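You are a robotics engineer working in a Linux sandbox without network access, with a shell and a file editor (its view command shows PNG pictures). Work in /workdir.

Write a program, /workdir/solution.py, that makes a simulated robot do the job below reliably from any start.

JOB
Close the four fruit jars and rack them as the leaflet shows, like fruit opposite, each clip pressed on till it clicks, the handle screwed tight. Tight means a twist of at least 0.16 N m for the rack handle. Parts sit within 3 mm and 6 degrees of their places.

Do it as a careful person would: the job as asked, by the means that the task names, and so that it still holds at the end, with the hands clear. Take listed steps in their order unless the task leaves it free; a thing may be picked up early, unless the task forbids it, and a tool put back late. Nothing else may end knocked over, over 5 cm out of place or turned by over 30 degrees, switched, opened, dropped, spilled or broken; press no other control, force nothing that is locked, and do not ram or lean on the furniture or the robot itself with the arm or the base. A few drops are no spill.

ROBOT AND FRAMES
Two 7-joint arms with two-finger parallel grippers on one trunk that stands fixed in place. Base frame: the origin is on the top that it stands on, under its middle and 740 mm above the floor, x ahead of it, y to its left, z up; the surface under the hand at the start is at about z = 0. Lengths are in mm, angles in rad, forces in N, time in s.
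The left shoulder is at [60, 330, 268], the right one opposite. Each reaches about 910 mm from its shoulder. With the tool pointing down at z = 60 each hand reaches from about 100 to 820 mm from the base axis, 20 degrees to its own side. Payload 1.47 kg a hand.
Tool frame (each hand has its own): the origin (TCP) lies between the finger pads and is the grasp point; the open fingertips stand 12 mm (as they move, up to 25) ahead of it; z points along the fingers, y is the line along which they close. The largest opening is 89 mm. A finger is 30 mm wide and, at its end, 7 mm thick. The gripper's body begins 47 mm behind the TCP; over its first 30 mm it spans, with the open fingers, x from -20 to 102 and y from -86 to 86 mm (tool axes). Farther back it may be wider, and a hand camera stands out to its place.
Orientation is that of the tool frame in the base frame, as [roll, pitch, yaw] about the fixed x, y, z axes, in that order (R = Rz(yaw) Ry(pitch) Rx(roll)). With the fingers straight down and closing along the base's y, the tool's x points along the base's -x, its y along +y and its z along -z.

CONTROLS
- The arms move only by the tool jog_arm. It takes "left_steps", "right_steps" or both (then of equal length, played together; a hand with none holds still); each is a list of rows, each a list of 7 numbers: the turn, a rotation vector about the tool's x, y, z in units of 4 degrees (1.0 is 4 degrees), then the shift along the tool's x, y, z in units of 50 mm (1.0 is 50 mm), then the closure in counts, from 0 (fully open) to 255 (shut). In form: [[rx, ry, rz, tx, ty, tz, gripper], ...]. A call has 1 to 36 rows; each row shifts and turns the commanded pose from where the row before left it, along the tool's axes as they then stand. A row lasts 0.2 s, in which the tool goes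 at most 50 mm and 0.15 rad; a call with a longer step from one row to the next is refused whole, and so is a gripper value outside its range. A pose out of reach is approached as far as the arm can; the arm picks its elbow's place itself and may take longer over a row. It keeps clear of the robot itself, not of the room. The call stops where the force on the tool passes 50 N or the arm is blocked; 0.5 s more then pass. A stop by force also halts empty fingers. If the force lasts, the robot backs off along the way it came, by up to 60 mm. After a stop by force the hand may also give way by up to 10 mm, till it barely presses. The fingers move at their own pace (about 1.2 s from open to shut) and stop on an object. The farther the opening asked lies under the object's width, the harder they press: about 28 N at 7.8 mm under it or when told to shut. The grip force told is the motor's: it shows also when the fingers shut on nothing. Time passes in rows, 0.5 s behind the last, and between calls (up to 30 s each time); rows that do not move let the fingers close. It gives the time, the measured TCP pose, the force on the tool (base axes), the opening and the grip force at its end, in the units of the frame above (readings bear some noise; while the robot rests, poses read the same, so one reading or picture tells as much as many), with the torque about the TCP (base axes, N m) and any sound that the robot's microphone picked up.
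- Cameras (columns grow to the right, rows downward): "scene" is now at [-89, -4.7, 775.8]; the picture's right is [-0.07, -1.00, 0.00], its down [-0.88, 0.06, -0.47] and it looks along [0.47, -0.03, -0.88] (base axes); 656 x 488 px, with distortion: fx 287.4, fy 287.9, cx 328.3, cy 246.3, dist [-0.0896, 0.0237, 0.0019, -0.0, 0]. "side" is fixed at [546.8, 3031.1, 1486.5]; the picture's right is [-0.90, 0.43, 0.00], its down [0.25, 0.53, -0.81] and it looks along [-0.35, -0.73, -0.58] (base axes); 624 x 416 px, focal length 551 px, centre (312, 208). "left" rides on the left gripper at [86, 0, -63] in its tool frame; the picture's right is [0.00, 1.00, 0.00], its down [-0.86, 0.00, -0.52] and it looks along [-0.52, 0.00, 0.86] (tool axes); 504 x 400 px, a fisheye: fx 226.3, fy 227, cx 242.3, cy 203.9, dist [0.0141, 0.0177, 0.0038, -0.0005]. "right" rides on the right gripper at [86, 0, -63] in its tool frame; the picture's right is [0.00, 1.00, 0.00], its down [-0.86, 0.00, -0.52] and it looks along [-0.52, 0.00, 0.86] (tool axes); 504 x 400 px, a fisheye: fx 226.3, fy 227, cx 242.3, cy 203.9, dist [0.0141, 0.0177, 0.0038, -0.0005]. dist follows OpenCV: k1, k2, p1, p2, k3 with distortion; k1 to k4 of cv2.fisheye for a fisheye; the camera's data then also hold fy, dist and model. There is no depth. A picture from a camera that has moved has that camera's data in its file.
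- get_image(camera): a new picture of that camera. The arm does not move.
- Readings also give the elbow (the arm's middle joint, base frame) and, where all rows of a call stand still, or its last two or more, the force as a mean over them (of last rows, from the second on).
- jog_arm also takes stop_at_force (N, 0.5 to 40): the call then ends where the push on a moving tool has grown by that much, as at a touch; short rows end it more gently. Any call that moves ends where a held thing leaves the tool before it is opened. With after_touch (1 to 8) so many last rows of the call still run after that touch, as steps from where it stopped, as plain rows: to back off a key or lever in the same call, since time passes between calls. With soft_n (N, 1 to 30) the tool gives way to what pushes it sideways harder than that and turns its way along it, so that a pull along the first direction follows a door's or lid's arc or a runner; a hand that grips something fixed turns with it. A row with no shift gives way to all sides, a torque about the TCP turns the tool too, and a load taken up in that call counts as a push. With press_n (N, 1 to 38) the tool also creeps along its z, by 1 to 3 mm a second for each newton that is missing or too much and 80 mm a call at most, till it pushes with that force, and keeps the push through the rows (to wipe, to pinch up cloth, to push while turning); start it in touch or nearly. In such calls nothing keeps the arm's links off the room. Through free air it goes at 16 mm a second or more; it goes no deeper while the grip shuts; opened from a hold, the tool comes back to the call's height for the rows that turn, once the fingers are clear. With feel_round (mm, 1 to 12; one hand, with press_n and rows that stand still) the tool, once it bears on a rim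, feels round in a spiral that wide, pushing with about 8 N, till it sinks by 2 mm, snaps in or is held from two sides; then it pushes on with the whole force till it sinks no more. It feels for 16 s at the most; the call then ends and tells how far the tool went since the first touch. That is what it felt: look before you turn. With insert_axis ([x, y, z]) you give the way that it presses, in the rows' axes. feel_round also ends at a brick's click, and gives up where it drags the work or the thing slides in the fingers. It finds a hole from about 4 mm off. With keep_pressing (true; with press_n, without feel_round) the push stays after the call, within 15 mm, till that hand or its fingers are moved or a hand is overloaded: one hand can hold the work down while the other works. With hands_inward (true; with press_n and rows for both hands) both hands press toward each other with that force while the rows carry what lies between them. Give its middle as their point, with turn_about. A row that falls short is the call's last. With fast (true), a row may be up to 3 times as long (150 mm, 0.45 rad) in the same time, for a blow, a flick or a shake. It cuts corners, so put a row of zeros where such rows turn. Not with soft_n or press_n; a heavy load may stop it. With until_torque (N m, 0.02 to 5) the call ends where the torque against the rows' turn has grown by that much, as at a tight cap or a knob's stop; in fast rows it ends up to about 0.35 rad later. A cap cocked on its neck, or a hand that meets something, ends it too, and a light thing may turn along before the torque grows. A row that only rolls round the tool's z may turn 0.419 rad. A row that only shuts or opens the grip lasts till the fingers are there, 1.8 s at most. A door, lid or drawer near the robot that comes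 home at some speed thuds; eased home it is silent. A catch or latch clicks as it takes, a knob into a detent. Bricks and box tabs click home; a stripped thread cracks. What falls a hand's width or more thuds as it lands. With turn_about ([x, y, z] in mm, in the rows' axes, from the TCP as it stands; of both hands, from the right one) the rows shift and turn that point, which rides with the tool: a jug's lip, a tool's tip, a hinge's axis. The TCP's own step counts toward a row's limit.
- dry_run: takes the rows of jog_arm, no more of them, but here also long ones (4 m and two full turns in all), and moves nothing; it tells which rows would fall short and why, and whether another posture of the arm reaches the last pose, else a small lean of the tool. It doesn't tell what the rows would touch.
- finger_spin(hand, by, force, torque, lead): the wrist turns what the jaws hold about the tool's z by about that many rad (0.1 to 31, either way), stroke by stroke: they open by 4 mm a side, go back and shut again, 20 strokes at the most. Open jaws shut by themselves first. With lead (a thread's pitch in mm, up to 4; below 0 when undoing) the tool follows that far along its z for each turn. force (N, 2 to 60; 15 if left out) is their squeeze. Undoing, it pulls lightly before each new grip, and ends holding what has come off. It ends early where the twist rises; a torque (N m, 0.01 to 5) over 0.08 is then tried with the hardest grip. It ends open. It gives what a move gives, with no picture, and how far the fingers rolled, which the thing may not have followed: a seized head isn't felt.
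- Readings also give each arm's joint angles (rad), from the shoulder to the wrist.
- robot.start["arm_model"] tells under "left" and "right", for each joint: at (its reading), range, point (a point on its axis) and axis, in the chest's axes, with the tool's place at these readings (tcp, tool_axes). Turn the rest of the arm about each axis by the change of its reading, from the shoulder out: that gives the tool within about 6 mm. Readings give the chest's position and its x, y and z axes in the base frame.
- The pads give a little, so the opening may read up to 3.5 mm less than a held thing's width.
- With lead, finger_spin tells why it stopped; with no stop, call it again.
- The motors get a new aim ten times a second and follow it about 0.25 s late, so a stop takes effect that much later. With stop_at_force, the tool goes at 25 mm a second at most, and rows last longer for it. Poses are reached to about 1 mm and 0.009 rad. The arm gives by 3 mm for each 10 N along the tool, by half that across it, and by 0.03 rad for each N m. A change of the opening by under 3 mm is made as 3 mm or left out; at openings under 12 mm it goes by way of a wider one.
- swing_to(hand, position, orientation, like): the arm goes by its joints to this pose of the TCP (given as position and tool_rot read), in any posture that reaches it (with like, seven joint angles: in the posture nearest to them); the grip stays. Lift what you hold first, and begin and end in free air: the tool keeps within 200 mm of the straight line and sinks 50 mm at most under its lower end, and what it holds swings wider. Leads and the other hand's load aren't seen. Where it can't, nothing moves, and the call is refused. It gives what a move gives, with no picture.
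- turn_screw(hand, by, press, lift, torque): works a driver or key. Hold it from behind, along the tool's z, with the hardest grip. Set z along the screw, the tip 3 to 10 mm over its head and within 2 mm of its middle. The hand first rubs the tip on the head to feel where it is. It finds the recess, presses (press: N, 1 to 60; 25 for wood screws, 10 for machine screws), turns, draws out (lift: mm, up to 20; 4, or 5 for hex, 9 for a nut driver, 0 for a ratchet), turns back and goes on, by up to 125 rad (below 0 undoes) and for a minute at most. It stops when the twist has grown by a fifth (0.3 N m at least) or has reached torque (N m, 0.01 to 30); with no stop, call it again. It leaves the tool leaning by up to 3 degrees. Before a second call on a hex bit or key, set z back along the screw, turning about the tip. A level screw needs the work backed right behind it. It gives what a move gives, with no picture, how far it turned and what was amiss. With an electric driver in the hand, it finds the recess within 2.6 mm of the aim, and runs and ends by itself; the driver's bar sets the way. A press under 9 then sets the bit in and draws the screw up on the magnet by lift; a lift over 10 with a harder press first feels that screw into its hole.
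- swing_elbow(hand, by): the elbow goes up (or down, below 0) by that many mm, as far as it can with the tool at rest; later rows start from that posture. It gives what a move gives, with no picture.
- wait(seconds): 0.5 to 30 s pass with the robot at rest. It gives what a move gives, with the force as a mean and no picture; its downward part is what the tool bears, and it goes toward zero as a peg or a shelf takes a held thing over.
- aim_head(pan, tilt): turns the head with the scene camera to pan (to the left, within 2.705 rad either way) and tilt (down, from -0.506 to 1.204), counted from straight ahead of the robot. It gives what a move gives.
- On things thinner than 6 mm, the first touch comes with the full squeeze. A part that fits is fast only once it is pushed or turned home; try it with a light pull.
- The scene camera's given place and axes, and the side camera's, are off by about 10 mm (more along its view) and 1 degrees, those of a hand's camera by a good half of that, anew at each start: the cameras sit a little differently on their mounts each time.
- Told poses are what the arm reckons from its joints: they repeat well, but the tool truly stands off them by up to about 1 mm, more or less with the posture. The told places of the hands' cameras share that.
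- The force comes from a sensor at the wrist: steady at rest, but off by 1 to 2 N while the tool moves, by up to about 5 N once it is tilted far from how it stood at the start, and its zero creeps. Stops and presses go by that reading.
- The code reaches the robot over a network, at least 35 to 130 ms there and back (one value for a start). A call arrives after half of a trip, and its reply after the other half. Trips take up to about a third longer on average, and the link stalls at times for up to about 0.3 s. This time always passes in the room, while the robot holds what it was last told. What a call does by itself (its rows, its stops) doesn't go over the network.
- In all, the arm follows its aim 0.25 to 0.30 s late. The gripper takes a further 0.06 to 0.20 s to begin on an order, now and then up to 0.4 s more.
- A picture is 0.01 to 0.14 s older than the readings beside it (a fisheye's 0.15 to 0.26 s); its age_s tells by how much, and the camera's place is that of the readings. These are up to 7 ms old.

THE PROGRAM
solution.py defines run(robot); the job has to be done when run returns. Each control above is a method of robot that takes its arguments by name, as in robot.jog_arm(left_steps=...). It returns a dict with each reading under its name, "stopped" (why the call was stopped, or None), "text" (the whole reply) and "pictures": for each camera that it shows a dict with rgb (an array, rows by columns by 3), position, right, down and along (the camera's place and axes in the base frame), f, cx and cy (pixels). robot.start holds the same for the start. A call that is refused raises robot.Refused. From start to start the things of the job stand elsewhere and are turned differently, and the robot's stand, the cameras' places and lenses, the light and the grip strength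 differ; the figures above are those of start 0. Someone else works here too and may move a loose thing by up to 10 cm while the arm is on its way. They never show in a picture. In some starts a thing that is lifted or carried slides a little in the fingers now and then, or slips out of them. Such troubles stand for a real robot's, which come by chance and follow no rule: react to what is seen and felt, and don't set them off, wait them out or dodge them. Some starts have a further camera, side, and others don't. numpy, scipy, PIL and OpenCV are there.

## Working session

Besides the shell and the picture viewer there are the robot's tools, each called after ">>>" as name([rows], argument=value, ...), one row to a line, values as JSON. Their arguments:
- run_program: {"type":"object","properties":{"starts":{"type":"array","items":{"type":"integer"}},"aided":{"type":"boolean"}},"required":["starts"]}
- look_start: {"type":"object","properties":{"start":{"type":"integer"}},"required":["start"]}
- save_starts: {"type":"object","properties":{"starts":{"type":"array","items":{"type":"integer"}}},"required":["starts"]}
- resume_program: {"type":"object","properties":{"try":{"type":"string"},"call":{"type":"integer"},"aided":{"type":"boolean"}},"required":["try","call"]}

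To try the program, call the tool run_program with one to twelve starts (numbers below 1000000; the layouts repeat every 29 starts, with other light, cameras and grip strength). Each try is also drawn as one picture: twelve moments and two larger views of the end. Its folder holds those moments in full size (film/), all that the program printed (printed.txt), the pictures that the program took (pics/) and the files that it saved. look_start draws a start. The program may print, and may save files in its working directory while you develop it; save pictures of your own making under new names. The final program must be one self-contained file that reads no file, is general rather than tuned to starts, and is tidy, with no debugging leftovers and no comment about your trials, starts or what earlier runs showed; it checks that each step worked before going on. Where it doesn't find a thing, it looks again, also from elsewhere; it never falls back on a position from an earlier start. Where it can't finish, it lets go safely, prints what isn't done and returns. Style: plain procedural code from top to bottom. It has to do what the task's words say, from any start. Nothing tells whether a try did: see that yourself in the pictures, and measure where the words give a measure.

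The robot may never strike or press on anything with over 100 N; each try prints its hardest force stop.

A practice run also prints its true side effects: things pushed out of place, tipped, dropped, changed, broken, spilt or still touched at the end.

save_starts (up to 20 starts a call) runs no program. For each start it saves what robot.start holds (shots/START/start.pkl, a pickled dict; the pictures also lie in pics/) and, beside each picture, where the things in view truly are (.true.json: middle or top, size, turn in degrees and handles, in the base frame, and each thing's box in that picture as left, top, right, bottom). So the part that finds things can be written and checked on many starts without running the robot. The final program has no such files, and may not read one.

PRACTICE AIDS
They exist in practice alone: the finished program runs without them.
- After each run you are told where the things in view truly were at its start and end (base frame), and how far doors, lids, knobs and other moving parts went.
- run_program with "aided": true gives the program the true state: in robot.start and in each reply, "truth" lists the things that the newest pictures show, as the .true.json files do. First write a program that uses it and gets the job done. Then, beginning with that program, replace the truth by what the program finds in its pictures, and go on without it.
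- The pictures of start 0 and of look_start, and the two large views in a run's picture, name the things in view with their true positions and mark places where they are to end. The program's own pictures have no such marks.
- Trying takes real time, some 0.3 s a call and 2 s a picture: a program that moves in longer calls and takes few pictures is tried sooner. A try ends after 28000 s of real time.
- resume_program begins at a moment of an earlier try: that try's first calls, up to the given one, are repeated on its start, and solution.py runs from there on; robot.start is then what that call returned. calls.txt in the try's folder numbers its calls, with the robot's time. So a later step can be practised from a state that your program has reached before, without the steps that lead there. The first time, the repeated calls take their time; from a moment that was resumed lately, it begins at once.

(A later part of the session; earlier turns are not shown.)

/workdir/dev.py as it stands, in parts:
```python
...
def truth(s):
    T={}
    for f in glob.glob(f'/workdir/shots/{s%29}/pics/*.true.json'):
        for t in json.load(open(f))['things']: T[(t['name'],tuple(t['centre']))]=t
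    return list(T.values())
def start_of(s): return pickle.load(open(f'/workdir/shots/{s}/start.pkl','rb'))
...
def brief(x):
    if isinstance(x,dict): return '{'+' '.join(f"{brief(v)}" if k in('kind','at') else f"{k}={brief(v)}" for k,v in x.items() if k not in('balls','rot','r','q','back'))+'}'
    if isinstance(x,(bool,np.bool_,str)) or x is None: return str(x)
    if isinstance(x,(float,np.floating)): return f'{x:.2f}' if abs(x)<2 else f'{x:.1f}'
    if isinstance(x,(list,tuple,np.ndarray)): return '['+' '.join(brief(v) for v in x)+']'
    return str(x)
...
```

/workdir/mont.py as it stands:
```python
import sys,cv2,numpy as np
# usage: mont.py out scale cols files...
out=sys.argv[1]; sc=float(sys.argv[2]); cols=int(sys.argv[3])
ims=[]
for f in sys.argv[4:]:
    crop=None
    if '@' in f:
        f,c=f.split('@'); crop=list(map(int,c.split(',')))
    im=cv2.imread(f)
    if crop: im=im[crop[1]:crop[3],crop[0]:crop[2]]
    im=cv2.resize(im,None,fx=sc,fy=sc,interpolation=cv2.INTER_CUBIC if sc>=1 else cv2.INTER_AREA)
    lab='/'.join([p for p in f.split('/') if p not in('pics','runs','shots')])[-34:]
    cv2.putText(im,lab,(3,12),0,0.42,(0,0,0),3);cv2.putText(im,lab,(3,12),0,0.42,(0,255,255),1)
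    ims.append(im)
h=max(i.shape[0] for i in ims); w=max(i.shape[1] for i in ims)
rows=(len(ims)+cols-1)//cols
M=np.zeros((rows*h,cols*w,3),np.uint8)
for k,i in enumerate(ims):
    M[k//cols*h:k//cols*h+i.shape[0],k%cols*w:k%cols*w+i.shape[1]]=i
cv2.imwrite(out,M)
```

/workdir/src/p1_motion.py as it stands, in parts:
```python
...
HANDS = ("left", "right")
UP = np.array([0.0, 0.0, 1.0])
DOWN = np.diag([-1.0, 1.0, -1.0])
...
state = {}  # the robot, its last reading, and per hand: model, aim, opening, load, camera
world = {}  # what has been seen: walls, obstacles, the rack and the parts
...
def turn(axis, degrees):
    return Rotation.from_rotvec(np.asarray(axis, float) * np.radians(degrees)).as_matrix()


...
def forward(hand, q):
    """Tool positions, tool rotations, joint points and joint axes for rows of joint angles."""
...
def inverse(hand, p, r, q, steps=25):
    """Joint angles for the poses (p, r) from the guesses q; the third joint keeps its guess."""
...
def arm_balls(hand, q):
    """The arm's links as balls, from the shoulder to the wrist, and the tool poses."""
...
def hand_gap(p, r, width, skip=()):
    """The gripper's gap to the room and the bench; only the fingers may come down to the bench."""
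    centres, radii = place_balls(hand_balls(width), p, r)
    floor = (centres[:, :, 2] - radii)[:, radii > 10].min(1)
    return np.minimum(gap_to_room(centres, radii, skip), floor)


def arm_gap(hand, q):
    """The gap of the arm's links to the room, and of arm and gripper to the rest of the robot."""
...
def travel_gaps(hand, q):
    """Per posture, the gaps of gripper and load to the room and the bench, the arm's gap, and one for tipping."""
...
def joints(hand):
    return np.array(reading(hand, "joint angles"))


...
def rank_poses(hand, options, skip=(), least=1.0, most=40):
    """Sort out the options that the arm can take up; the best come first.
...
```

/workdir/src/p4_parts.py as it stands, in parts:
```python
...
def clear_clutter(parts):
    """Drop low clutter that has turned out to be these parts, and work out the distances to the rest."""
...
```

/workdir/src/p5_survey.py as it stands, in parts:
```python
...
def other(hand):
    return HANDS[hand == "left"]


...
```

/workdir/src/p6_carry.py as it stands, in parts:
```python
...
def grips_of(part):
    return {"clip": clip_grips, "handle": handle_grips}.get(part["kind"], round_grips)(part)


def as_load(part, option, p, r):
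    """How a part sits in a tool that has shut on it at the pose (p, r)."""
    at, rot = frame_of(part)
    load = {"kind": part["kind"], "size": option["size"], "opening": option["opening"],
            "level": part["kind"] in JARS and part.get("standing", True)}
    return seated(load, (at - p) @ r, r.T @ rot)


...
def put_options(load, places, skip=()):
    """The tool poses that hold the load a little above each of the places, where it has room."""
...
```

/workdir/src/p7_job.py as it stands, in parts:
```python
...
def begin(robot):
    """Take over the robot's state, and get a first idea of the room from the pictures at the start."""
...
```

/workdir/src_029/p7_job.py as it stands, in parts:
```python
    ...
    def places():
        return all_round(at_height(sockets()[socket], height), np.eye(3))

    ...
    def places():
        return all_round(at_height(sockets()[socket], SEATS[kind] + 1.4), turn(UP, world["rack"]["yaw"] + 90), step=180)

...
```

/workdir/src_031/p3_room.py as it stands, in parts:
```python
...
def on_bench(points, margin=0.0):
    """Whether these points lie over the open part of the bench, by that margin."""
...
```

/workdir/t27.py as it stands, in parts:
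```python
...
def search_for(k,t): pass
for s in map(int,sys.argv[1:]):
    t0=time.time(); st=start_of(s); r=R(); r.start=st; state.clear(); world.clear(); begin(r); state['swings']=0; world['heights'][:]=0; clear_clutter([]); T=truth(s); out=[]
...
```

```bash
cd /workdir && sed -i 's/^for s in map(int,sys.argv\[1:\]):/DBG=os.environ.get("DBG")\nif DBG: exec(open(DBG).read())\nfor s in map(int,sys.argv[1:]):/' t27.py && cat > d1.py <<'E'
np.set_printoptions(precision=2,suppress=True,linewidth=200)
_fr=find_route
def find_route(hand,goal):
    try: return _fr(hand,goal)
    except Trouble:
        if len(seen)<2 or 1: print(' noroute',hand,joints(hand),'->',goal,travel_gaps(hand,np.array([joints(hand),goal])).round().tolist(),'rest',state[other(hand)]['rest'],forward(hand,goal)[0].round())
        raise
seen=[]
_pp=plan_pick
def plan_pick(part,places,final,ignore=()):
    o=_pp(part,places,final,ignore)
    if not o and final: 
        g=[x for x in grips_of(part) if x['final']]
        print(' noplan',brief(part),[len(rank_poses(h,g,[part])) for h in HANDS],[tuple(p[0][:2].round()) for p in places[::12]] if len(places)>40 else '')
    return o
E
DBG=d1.py python3 t27.py 1 2>&1 | cut -c1-300 | awk 'NR%3==1' | head -12; DBG=d1.py python3 t27.py 0 22 9 2>&1 | cut -c1-250 | sed 's/np.float64//g'| head -24
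```

```text
 noplan {ring [175.0 -244.0 16.0]} [0, 0] 
 noroute left [-1.57 -0.45  0.    1.86 -0.    1.73 -2.62] -> [ 1.04  0.86  0.5   1.17 -0.4   1.21  0.49] [[40.0, 362.0, 32.0, 55.0], [36.0, 48.0, -4.0, 55.0]] rest [-0.14 -0.75  0.    2.04  0.    1.85  1.96] [[ 210. -320.  126.]]
 noroute left [-1.57 -0.45  0.    1.86 -0.    1.73 -2.62] -> [ 1.04  0.83  0.5   1.21 -0.39  1.19  0.75] [[40.0, 362.0, 32.0, 55.0], [40.0, 48.0, -0.0, 55.0]] rest [-0.14 -0.75  0.    2.04  0.    1.85  1.96] [[ 206. -316.  126.]]
 noroute left [-1.57 -0.45  0.    1.86 -0.    1.73 -2.62] -> [ 1.03  0.81  0.5   1.24 -0.39  1.18  1.02] [[40.0, 362.0, 32.0, 55.0], [40.0, 48.0, 3.0, 55.0]] rest [-0.14 -0.75  0.    2.04  0.    1.85  1.96] [[ 202. -312.  126.]]
 noroute left [-1.57 -0.45  0.    1.86 -0.    1.73 -2.62] -> [ 0.78  0.98  1.    1.25 -0.81  1.32  1.76] [[40.0, 362.0, 32.0, 55.0], [40.0, 48.0, 9.0, 55.0]] rest [-0.14 -0.75  0.    2.04  0.    1.85  1.96] [[ 190. -309.  126.]]
 noplan {clip [130.7 -43.8 0.00] yaw=104.0 standing=False} [99, 90] [(np.float64(280.0), np.float64(140.0)), (np.float64(220.0), np.float64(100.0)), (np.float64(180.0), np.float64(40.0)), (np.float64(160.0), np.float64(-40.0)), (np.float64(140.0), np.float64(100.0)), (np.float64(220.0), np.float64(1
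 noplan {clip [156.2 -36.1 0.00] yaw=44.0 standing=False} [134, 128] [(np.float64(280.0), np.float64(140.0)), (np.float64(220.0), np.float64(100.0)), (np.float64(180.0), np.float64(40.0)), (np.float64(160.0), np.float64(-40.0)), (np.float64(140.0), np.float64(100.0)), (np.float64(220.0), np.float64(
 noplan {clip [156.2 -36.1 0.00] yaw=44.0 standing=False} [134, 128] [(np.float64(280.0), np.float64(140.0)), (np.float64(220.0), np.float64(100.0)), (np.float64(180.0), np.float64(40.0)), (np.float64(160.0), np.float64(-40.0)), (np.float64(140.0), np.float64(100.0)), (np.float64(220.0), np.float64(
 noplan {clip [156.2 -36.1 0.00] yaw=44.0 standing=False} [134, 128] [(np.float64(280.0), np.float64(140.0)), (np.float64(220.0), np.float64(100.0)), (np.float64(180.0), np.float64(40.0)), (np.float64(160.0), np.float64(-40.0)), (np.float64(140.0), np.float64(100.0)), (np.float64(220.0), np.float64(
 noplan {clip [156.2 -36.1 0.00] yaw=44.0 standing=False} [134, 128] [(np.float64(280.0), np.float64(140.0)), (np.float64(220.0), np.float64(100.0)), (np.float64(180.0), np.float64(40.0)), (np.float64(160.0), np.float64(-40.0)), (np.float64(140.0), np.float64(100.0)), (np.float64(220.0), np.float64(
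 noplan {clip [156.2 -36.1 0.00] yaw=44.0 standing=False} [134, 128] [(np.float64(280.0), np.float64(140.0)), (np.float64(220.0), np.float64(100.0)), (np.float64(180.0), np.float64(40.0)), (np.float64(160.0), np.float64(-40.0)), (np.float64(140.0), np.float64(100.0)), (np.float64(220.0), np.float64(
1 [361.0 -37.0] |r15=r15 r0=r0 r0=r0 r0=r0 |r0=r0 r0=r0 [!ring2 can't get to pick: no clear way for the arm] [!ring3 can't get to pick: no clear way for the arm] |l30=l30 l0=l0 l0=l0 l0=l0 |l0>l0l0>l0l0>l0l0>l0l0>l0l0>l0[!clip0 the clip can't be brought to its place] l0>l0l0>l0l0>l0l0>l0l0>l0l0>l0[!
 noplan {clip [511.0 -254.2 0.00] yaw=-68.0 standing=False} [64, 90] [((260.0), (40.0)), ((220.0), (-80.0)), ((320.0), (100.0)), ((200.0), (0.0)), ((220.0), np.
 noplan {clip [430.7 -499.8 0.00] yaw=-141.0 standing=False} [0, 0] [((260.0), (40.0)), ((220.0), (-80.0)), ((320.0), (100.0)), ((200.0), (0.0)), ((220.0), np.f
 noplan {clip [265.1 38.1 0.00] yaw=-111.0 standing=False} [192, 202] [((260.0), (40.0)), ((220.0), (-80.0)), ((320.0), (100.0)), ((200.0), (0.0)), ((220.0), np
 noplan {clip [265.1 38.1 0.00] yaw=-111.0 standing=False} [192, 202] [((260.0), (40.0)), ((220.0), (-80.0)), ((320.0), (100.0)), ((200.0), (0.0)), ((220.0), np
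 noplan {clip [265.1 38.1 0.00] yaw=-111.0 standing=False} [192, 202] [((260.0), (40.0)), ((220.0), (-80.0)), ((320.0), (100.0)), ((200.0), (0.0)), ((220.0), np
 noplan {clip [265.1 38.1 0.00] yaw=-111.0 standing=False} [192, 202] [((260.0), (40.0)), ((220.0), (-80.0)), ((320.0), (100.0)), ((200.0), (0.0)), ((220.0), np
 noplan {clip [265.1 38.1 0.00] yaw=-111.0 standing=False} [192, 202] [((260.0), (40.0)), ((220.0), (-80.0)), ((320.0), (100.0)), ((200.0), (0.0)), ((220.0), np
0 [414.0 -76.0] |r15=r15 r0=r0 r0=r0 r0=r0 |r0=r0 r0=r0 r0=r0 r0=r0 |r0=r0 r0=r0 r0=r0 r0=r0 |r15>r15r22>r68r0=r0 r40F>r50r0=r0 r30>r30r22>r22r22>r22r22>r22r22>r22r22>r22[!clip2 the clip can't be brought to its place] r0=r0 |r0=r0  25s
 noplan {clip [348.9 -497.3 0.00] yaw=108.0 standing=False} [0, 0] [((360.0), (120.0)), ((240.0), (20.0)), ((220.0), (-60.0)), ((280.0), (80.0)), ((200.0), np.f
 noplan {clip [358.9 114.7 0.00] yaw=-192.0 standing=False} [266, 142] [((360.0), (120.0)), ((240.0), (20.0)), ((220.0), (-60.0)), ((280.0), (80.0)), ((200.0), 
 noplan {clip [358.9 114.7 0.00] yaw=-192.0 standing=False} [266, 142] [((360.0), (120.0)), ((240.0), (20.0)), ((220.0), (-60.0)), ((280.0), (80.0)), ((200.0), 
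 noplan {clip [358.9 114.7 0.00] yaw=-192.0 standing=False} [266, 142] [((360.0), (120.0)), ((240.0), (20.0)), ((220.0), (-60.0)), ((280.0), (80.0)), ((200.0), 
 noplan {clip [358.9 114.7 0.00] yaw=-192.0 standing=False} [266, 142] [((360.0), (120.0)), ((240.0), (20.0)), ((220.0), (-60.0)), ((280.0), (80.0)), ((200.0), 
 noplan {clip [358.9 114.7 0.00] yaw=-192.0 standing=False} [266, 142] [((360.0), (120.0)), ((240.0), (20.0)), ((220.0), (-60.0)), ((280.0), (80.0)), ((200.0), 
22 [418.0 -64.0] |r30=r30 r0=r0 r0=r0 r0=r0 |r0=r0 l0=l0 l0=l0 l0=l0 |l0=l0 l0=l0 l0=l0 l0=l0 |l30>l60l0=l0 r30>r60r0=r0 r40>r40r15>r15r15>r15r15>r15r15>r15r15>r15[!clip2 the clip can't be brought to its place] r0=r0 |r0=r0  24s
 noplan {ring [259.0 -380.0 16.0]} [0, 0] 
 noplan {ring [259.0 -380.0 16.0]} [0, 0] 
 noplan {ring [259.0 -380.0 16.0]} [0, 0] 
 noplan {ring [259.0 -380.0 16.0]} [0, 0] 
 noplan {clip [539.4 -462.4 0.00] yaw=-101.0 standing=False} [0, 0] [((260.0), (-40.0)), ((360.0), (0.0)), ((200.0), (-80.0)), ((300.0), (40.0)), ((200.0), np.f
9 [365.0 -202.0] |r0=r0 r0=r0 r15=r15 r0=r0 |r0=r0 r0=r0 r0=r0 [!ring3 no hand can take the ring] |r0=r0 r0=r0 r0=r0 r0=r0 |r0=r0 r15>r15r30>r60r0=r0 r15>r75r0=r0 r0=r0 |r0=r0  16s
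```

```bash
cd /workdir && cat > d1.py <<'E'
np.set_printoptions(precision=2,suppress=True,linewidth=200)
_pp=plan_pick; cnt=[0]
def plan_pick(part,places,final,ignore=()):
    o=_pp(part,places,final,ignore)
    if not o and final and part['kind']=='clip' and on_bench(part['at'],50) and part['at'][1]>-100: 
        cnt[0]+=1
        if cnt[0]==2:
            print(brief(part),[brief(p['at'][:2]) for p in world['parts'] if p['kind'] in('clip','rack')])
            for x in [x for x in grips_of(part) if x['final']][:12]:
                ld=as_load(part,x,x['p'],x['r']); po=put_options(ld,places,[part]); p,r=(np.array([o[k] for o in po]) for k in 'pr')
                print(round(x['cost'],1),np.degrees(np.arccos(-x['r'][2,2])).round(),x['r'][2,0].round(1),hand_gap(x['p'][None],x['r'][None],x['opening'],[part]).round(),[len(rank_poses(h,[x],[part])) for h in HANDS],len(po),(hand_gap(p,r,x['opening'],[part])>1).sum(),[len(rank_poses(h,po,[part],most=24)) for h in HANDS])
    return o
E
DBG=d1.py python3 t27.py 0 2>&1 | cut -c1-200 | head -14; python3 mont.py v/a.png 1 2 start0/pics/000_side.png shots/1/pics/000_scene.png $(ls shots/*/pics/000_side.png | sed -n '3p;7p')
```

```text
{clip [265.1 38.1 0.00] yaw=-111.0 standing=False} ['[414.0 -76.0]', '[265.1 38.1]']
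0.0 30.0 -0.5 [-20.] [0, 0] 72 54 [42, 54]
0.0 30.0 0.5 [13.] [7, 9] 72 0 [0, 0]
1.0 30.0 -0.5 [-20.] [0, 0] 72 56 [38, 54]
1.0 30.0 0.5 [13.] [7, 9] 72 0 [0, 0]
0.3 22.0 -0.4 [-17.] [0, 0] 72 51 [26, 23]
0.3 22.0 0.4 [29.] [9, 9] 72 0 [0, 0]
1.3 22.0 -0.4 [-17.] [0, 0] 72 52 [26, 24]
1.3 22.0 0.4 [29.] [9, 9] 72 0 [0, 0]
3.5 22.0 -0.4 [-25.] [0, 0] 72 53 [39, 57]
3.5 22.0 0.4 [7.] [8, 10] 72 0 [0, 0]
0.4 40.0 -0.6 [-22.] [0, 0] 72 61 [82, 32]
0.4 40.0 0.6 [-6.] [0, 0] 72 0 [0, 0]
0 [414.0 -76.0] |r15=r15 r0=r0 r0=r0 r0=r0 |r0=r0 r0=r0 r0=r0 r0=r0 |r0=r0 r0=r0 r0=r0 r0=r0 |r15>r15r22>r68r0=r0 r40F>r50r0=r0 r30>r30r22>r22r22>r22r22>r22r22>r22r22>r22[!clip2 the clip can't be brou
```

View /workdir/v/a.png

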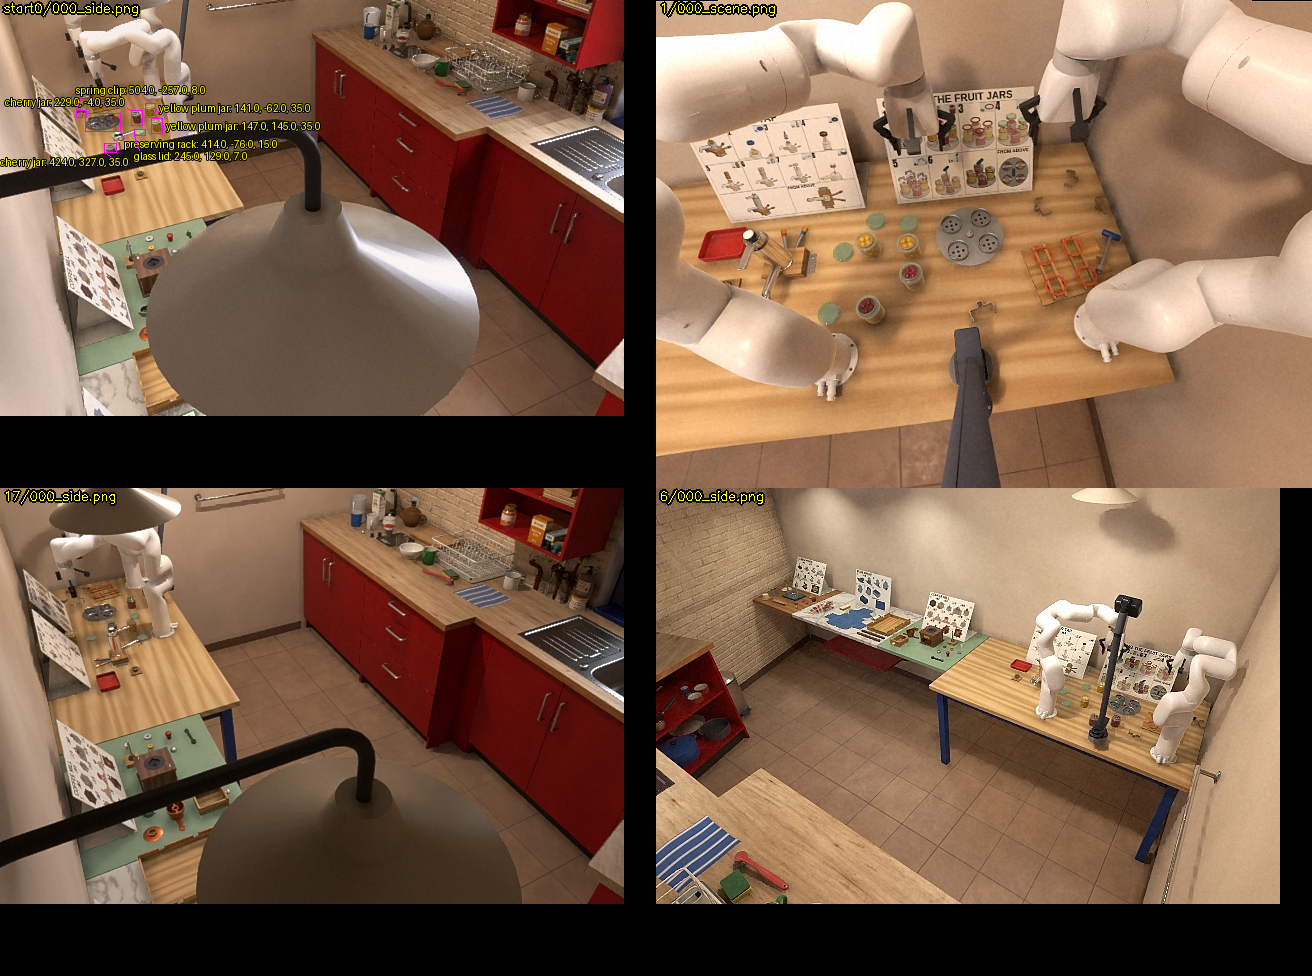

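```bash
cd /workdir && cat > t28.py <<'E'
exec(open('dev.py').read())
np.set_printoptions(precision=2,suppress=True,linewidth=200)
class R: Refused=KeyError
r=R(); r.start=start_of(1); begin(r); world['heights'][:]=0; clear_clutter([]); world['rack']['at']=np.array([2000.,0,0]); print(world['bench']['edge'])
world['solids']=[np.array([[0,1,0,-520.]])]
state['left']['rest']=np.array([-1.57,-0.45,0,1.86,0,1.73,-2.6])
print('bulge',(arm_balls('right',np.array([0,-.7,0,2,0,1.8,0]))[0][0,:9]).round().tolist())
def fmap(hand):
    rows=[]
    for x in range(300,139,-20):
        row=''
        for y in range(-180,-461,-20):
            if np.hypot(x-60,y+330)<110: row+=' #'; continue
            ring=dict(kind='ring',at=np.array([x,y,16.])); o=rank_poses(hand,grips_of(ring)[::3],[ring])
            row+=' '+('.' if not o else 'F' if abs(o[0]['q'][4])>2.2 else str(min(9,len({k['number'] for k in o})//2)))
        rows.append(row)
    return rows
cols=[fmap('right')]
_lm=limit_margin
def limit_margin(h,q): return _lm(h,q)+0.06
cols.append(fmap('right')); limit_margin=_lm
for rest in ([-0.14,-0.75,0,2.04,0,1.85,1.96],[0,-1.2,0,1.6,0,1.6,0],[0.5,-1.2,0,1.6,0,1.6,0],[-0.5,-1.2,0,1.6,0,1.6,0]):
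    state['right']['rest']=np.array(rest); print(forward('right',rest)[0].round(),arm_gap('right',np.array([rest])),arm_balls('right',np.array(rest))[0][0,[6,14]].round().tolist()); cols.append(fmap('left'))
for rr in zip(*cols): print(' |'.join(rr))
E
python3 t28.py
```

```text
487.0
bulge [[60.0, -330.0, 268.0], [60.0, -245.0, 268.0], [8.0, -245.0, 329.0], [-27.0, -305.0, 371.0], [-62.0, -330.0, 413.0], [-101.0, -330.0, 459.0], [-89.0, -330.0, 526.0], [-89.0, -415.0, 526.0], [-42.0, -405.0, 619.0]]
[[ 281. -361.  441.]] [32.] [[-100.0, -308.0, 518.0], [205.0, -350.0, 688.0]]
[[ 124. -330.  735.]] [32.] [[-194.0, -330.0, 423.0], [-132.0, -330.0, 769.0]]
[[ 116. -299.  735.]] [-82.77] [[-163.0, -452.0, 423.0], [-109.0, -422.0, 769.0]]
[[ 116. -361.  735.]] [32.] [[-163.0, -208.0, 423.0], [-109.0, -238.0, 769.0]]
 8 8 8 7 6 5 5 4 5 4 5 5 5 4 3 | 8 8 8 8 8 8 8 8 8 8 8 8 6 4 3 | 8 8 8 8 8 8 7 4 2 1 . . . . . | 8 8 8 8 8 8 8 8 4 2 . . . . . | 8 8 8 8 8 8 8 8 4 2 . . . . . | 8 8 8 8 8 8 8 8 4 2 . . . . .
 8 8 6 4 3 3 3 2 2 2 3 4 3 2 2 | 8 8 8 7 6 4 5 5 4 4 5 6 5 4 3 | 8 8 8 8 8 8 5 4 1 0 . . . . . | 8 8 8 8 8 8 8 8 5 3 . . . . . | 8 8 8 8 8 8 8 8 5 3 . . . . . | 8 8 8 8 8 8 8 8 5 3 . . . . .
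 6 4 4 2 1 . . . . . . 0 1 1 1 | 8 7 6 4 3 3 3 3 3 2 3 4 3 2 2 | 8 8 8 8 8 6 4 2 . . . . . . . | 8 8 8 8 8 8 8 8 6 3 1 . . . . | 8 8 8 8 8 8 8 8 6 3 1 . . . . | 8 8 8 8 8 7 8 8 6 3 1 . . . .
 4 2 1 . . . . . . . . . . . 0 | 6 4 4 2 0 F . F . . F 0 1 1 1 | 8 8 8 8 8 6 4 . . . . . . . . | 8 8 8 8 8 8 8 8 8 4 2 . . . . | 8 8 8 8 8 8 8 8 8 4 2 . . . . | 7 6 5 4 4 5 5 7 7 3 2 . . . .
 2 . . . . . . . . . . . . . . | 4 3 1 . . . F F F . . . . 0 0 | 7 7 6 6 6 6 4 3 2 1 1 . . . . | 8 8 8 8 7 7 8 8 8 4 3 . . . . | 8 8 8 8 8 8 8 8 8 4 3 . . . . | 5 4 3 3 3 4 3 3 4 1 1 . . . .
 . . . . . . . . . . . . . . . | 2 . . F F . . . . . . . . . . | 5 4 4 3 3 3 2 2 1 0 1 . . . . | 7 5 4 4 4 4 4 4 4 2 2 . . . . | 8 8 8 8 7 6 5 4 4 2 2 . . . . | 4 2 0 . . . 1 1 1 0 . . . . .
 F . . . . . . . . . . . . . . | F F F . . . . . . . . . . . . | 4 3 2 1 2 1 1 2 1 1 1 . . . . | 4 4 3 3 3 3 3 2 3 2 1 . . . . | 8 8 8 6 5 3 3 3 3 2 1 . . . . | 1 . . . . . . . . . . . . . .
 F F . . . . # # # # . . . . . | F F . . . . # # # # . . . . . | 2 . . . . . # # # # 0 . . . . | 3 2 . . . 0 # # # # 0 . . . . | 7 7 5 3 3 2 # # # # 0 . . . . | . . . . . . # # # # . . . . .
 F F F . # # # # # # # # . . . | F F F . # # # # # # # # . . . | . . . . # # # # # # # # . . . | . . . . # # # # # # # # . . . | 5 3 3 2 # # # # # # # # . . . | . . . . # # # # # # # # . . .
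```

```bash
cd /workdir && cat > t28.py <<'E'
exec(open('dev.py').read())
np.set_printoptions(precision=2,suppress=True,linewidth=200)
class R: Refused=KeyError
for s in range(29):
    n=[(t['name'].split()[-1],int(t['centre'][0]),int(t['centre'][1])) for t in truth(s) if np.hypot(t['centre'][0]-60,t['centre'][1]+330)<225 and t['centre'][1]<-320]
    if n: r=R(); r.start=start_of(s); state.clear(); world.clear(); begin(r); print(s,world['bench']['edge'],n)
world['heights'][:]=0; clear_clutter([]); world['rack']['at']=np.array([2000.,0,0])
world['solids']=[np.array([[0,1,0,-520.]])]
state['left']['rest']=np.array([-1.57,-0.45,0,1.86,0,1.73,-2.6])
rng=np.random.default_rng(0)
for P in ([200,-400,40],[237,-381,40],[260,-380,40],[220,-420,40]):
    N=3000; q0=rng.uniform(-1,1,(N,7))*[2.5,.6,2.5,0,3,0.3,3]+[0,0,0,2.7,0,-.5,0]
    R_=np.array([turn(UP,y)@DOWN for y in rng.uniform(0,360,N)]); P=np.tile(P,(N,1)).astype(float)
    q,g=inverse('right',P,R_,q0,60); h,g2=inverse('right',P+85*UP,R_,q,12); h3,g3=inverse('right',P+45*UP,R_,q,12)
    a=np.minimum(arm_gap('right',q),arm_gap('right',h)); ok=g&g2&(a>0)
    print(P[0],g.sum(),(g&g3).sum(),(g&g2).sum(),ok.sum(),'swivel',np.histogram(q[ok,2],np.arange(-3,3.1,.5))[0])
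    for k in np.flatnonzero(ok)[:3]: print('   ',q[k],h[k],a[k].round())
E
python3 t28.py
```

```text
1 487.0 [('ring', 190, -332)]
2 733.0 [('clip', 206, -369)]
3 748.0 [('clip', 135, -456)]
4 625.0 [('ring', 238, -382)]
5 742.0 [('jar', 211, -424), ('clip', 125, -529)]
8 487.0 [('ring', 236, -357)]
9 622.0 [('ring', 259, -380)]
10 736.0 [('clip', 188, -418)]
12 706.0 [('clip', 106, -449)]
14 544.0 [('clip', 192, -324)]
15 631.0 [('ring', 216, -385), ('ring', 227, -474)]
17 472.0 [('ring', 225, -358)]
18 532.0 [('ring', 284, -340)]
19 688.0 [('ring', 259, -430), ('clip', 52, -441)]
22 535.0 [('ring', 238, -355)]
25 736.0 [('jar', 232, -335)]
28 472.0 [('ring', 198, -330)]
[ 200. -400.   40.] 1229 887 610 0 swivel [0 0 0 0 0 0 0 0 0 0 0 0]
[ 237. -381.   40.] 379 156 0 0 swivel [0 0 0 0 0 0 0 0 0 0 0 0]
[ 260. -380.   40.] 396 0 0 0 swivel [0 0 0 0 0 0 0 0 0 0 0 0]
[ 220. -420.   40.] 390 185 0 0 swivel [0 0 0 0 0 0 0 0 0 0 0 0]
```

```bash
cd /workdir && cat > t28.py <<'E'
exec(open('dev.py').read())
class R: Refused=KeyError
for s,px in ((6,[(1217-656,773-488),(1200-656,770-488),(1170-656,900-488)]),(17,[(196,504-488),(290,494-488)])):
    r=R(); r.start=st=start_of(s); state.clear(); world.clear(); begin(r); c=st['pictures']['side']; b=world['bench']
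    for u,v in px:
        d=np.array(c['along'])+(u-c['cx'])/c['f']*np.array(c['right'])+(v-c['cy'])/c['f']*np.array(c['down']); o=np.array(c['position'])
        print(s,b['edge'],[(o+d*((b['edge']+25-off-o@b['side'])/(d@b['side']))).round().tolist() for off in (0,60)])
E
python3 t28.py
```

```text
6 481.0 [[-438.0, -506.0, 442.0], [-769.0, -446.0, 715.0]]
6 481.0 [[-85.0, -506.0, 133.0], [-509.0, -446.0, 487.0]]
6 481.0 [[-778.0, -506.0, 121.0], [-1020.0, -446.0, 478.0]]
17 472.0 [[-415.0, -490.0, 389.0], [-399.0, -430.0, 409.0]]
17 472.0 [[-1082.0, -478.0, 360.0], [-1055.0, -419.0, 381.0]]
```

```bash
cd /workdir && ls && wc -l src/*.py
```

```text
c0.npy
cal1.py
cam.py
d1.py
dbg1.py
dev.py
ev.py
hist.py
kin.py
log.py
m1.py
m2.py
m3.py
m4.py
m5.py
m6.py
mk.sh
mont.py
pics
runs
shots
solution.py
src
src_029
src_031
start0
sub.py
summ.py
t1.py
t10.py
t11.py
t12.py
t13.py
t14.py
t15.py
t16.py
t17.py
t18.py
t19.py
t2.py
t20.py
t21.py
t22.py
t23.py
t24.py
t25.py
t26.py
t27.py
t28.py
t3.py
t4.py
t5.py
t6.py
t7.py
t8.py
t9.py
v
x1.py
x10.py
x11.py
x12.py
x13.py
x14.py
x15.py
x16.py
x17.py
x2.py
x3.py
x4.py
x5.py
x6.py
x7.py
x8.py
x9.py
xlib.py
xw.py
xw2.py
  453 src/p1_motion.py
  157 src/p2_camera.py
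  171 src/p3_room.py
  397 src/p4_parts.py
  219 src/p5_survey.py
  436 src/p6_carry.py
  254 src/p7_job.py
 2087 total
```

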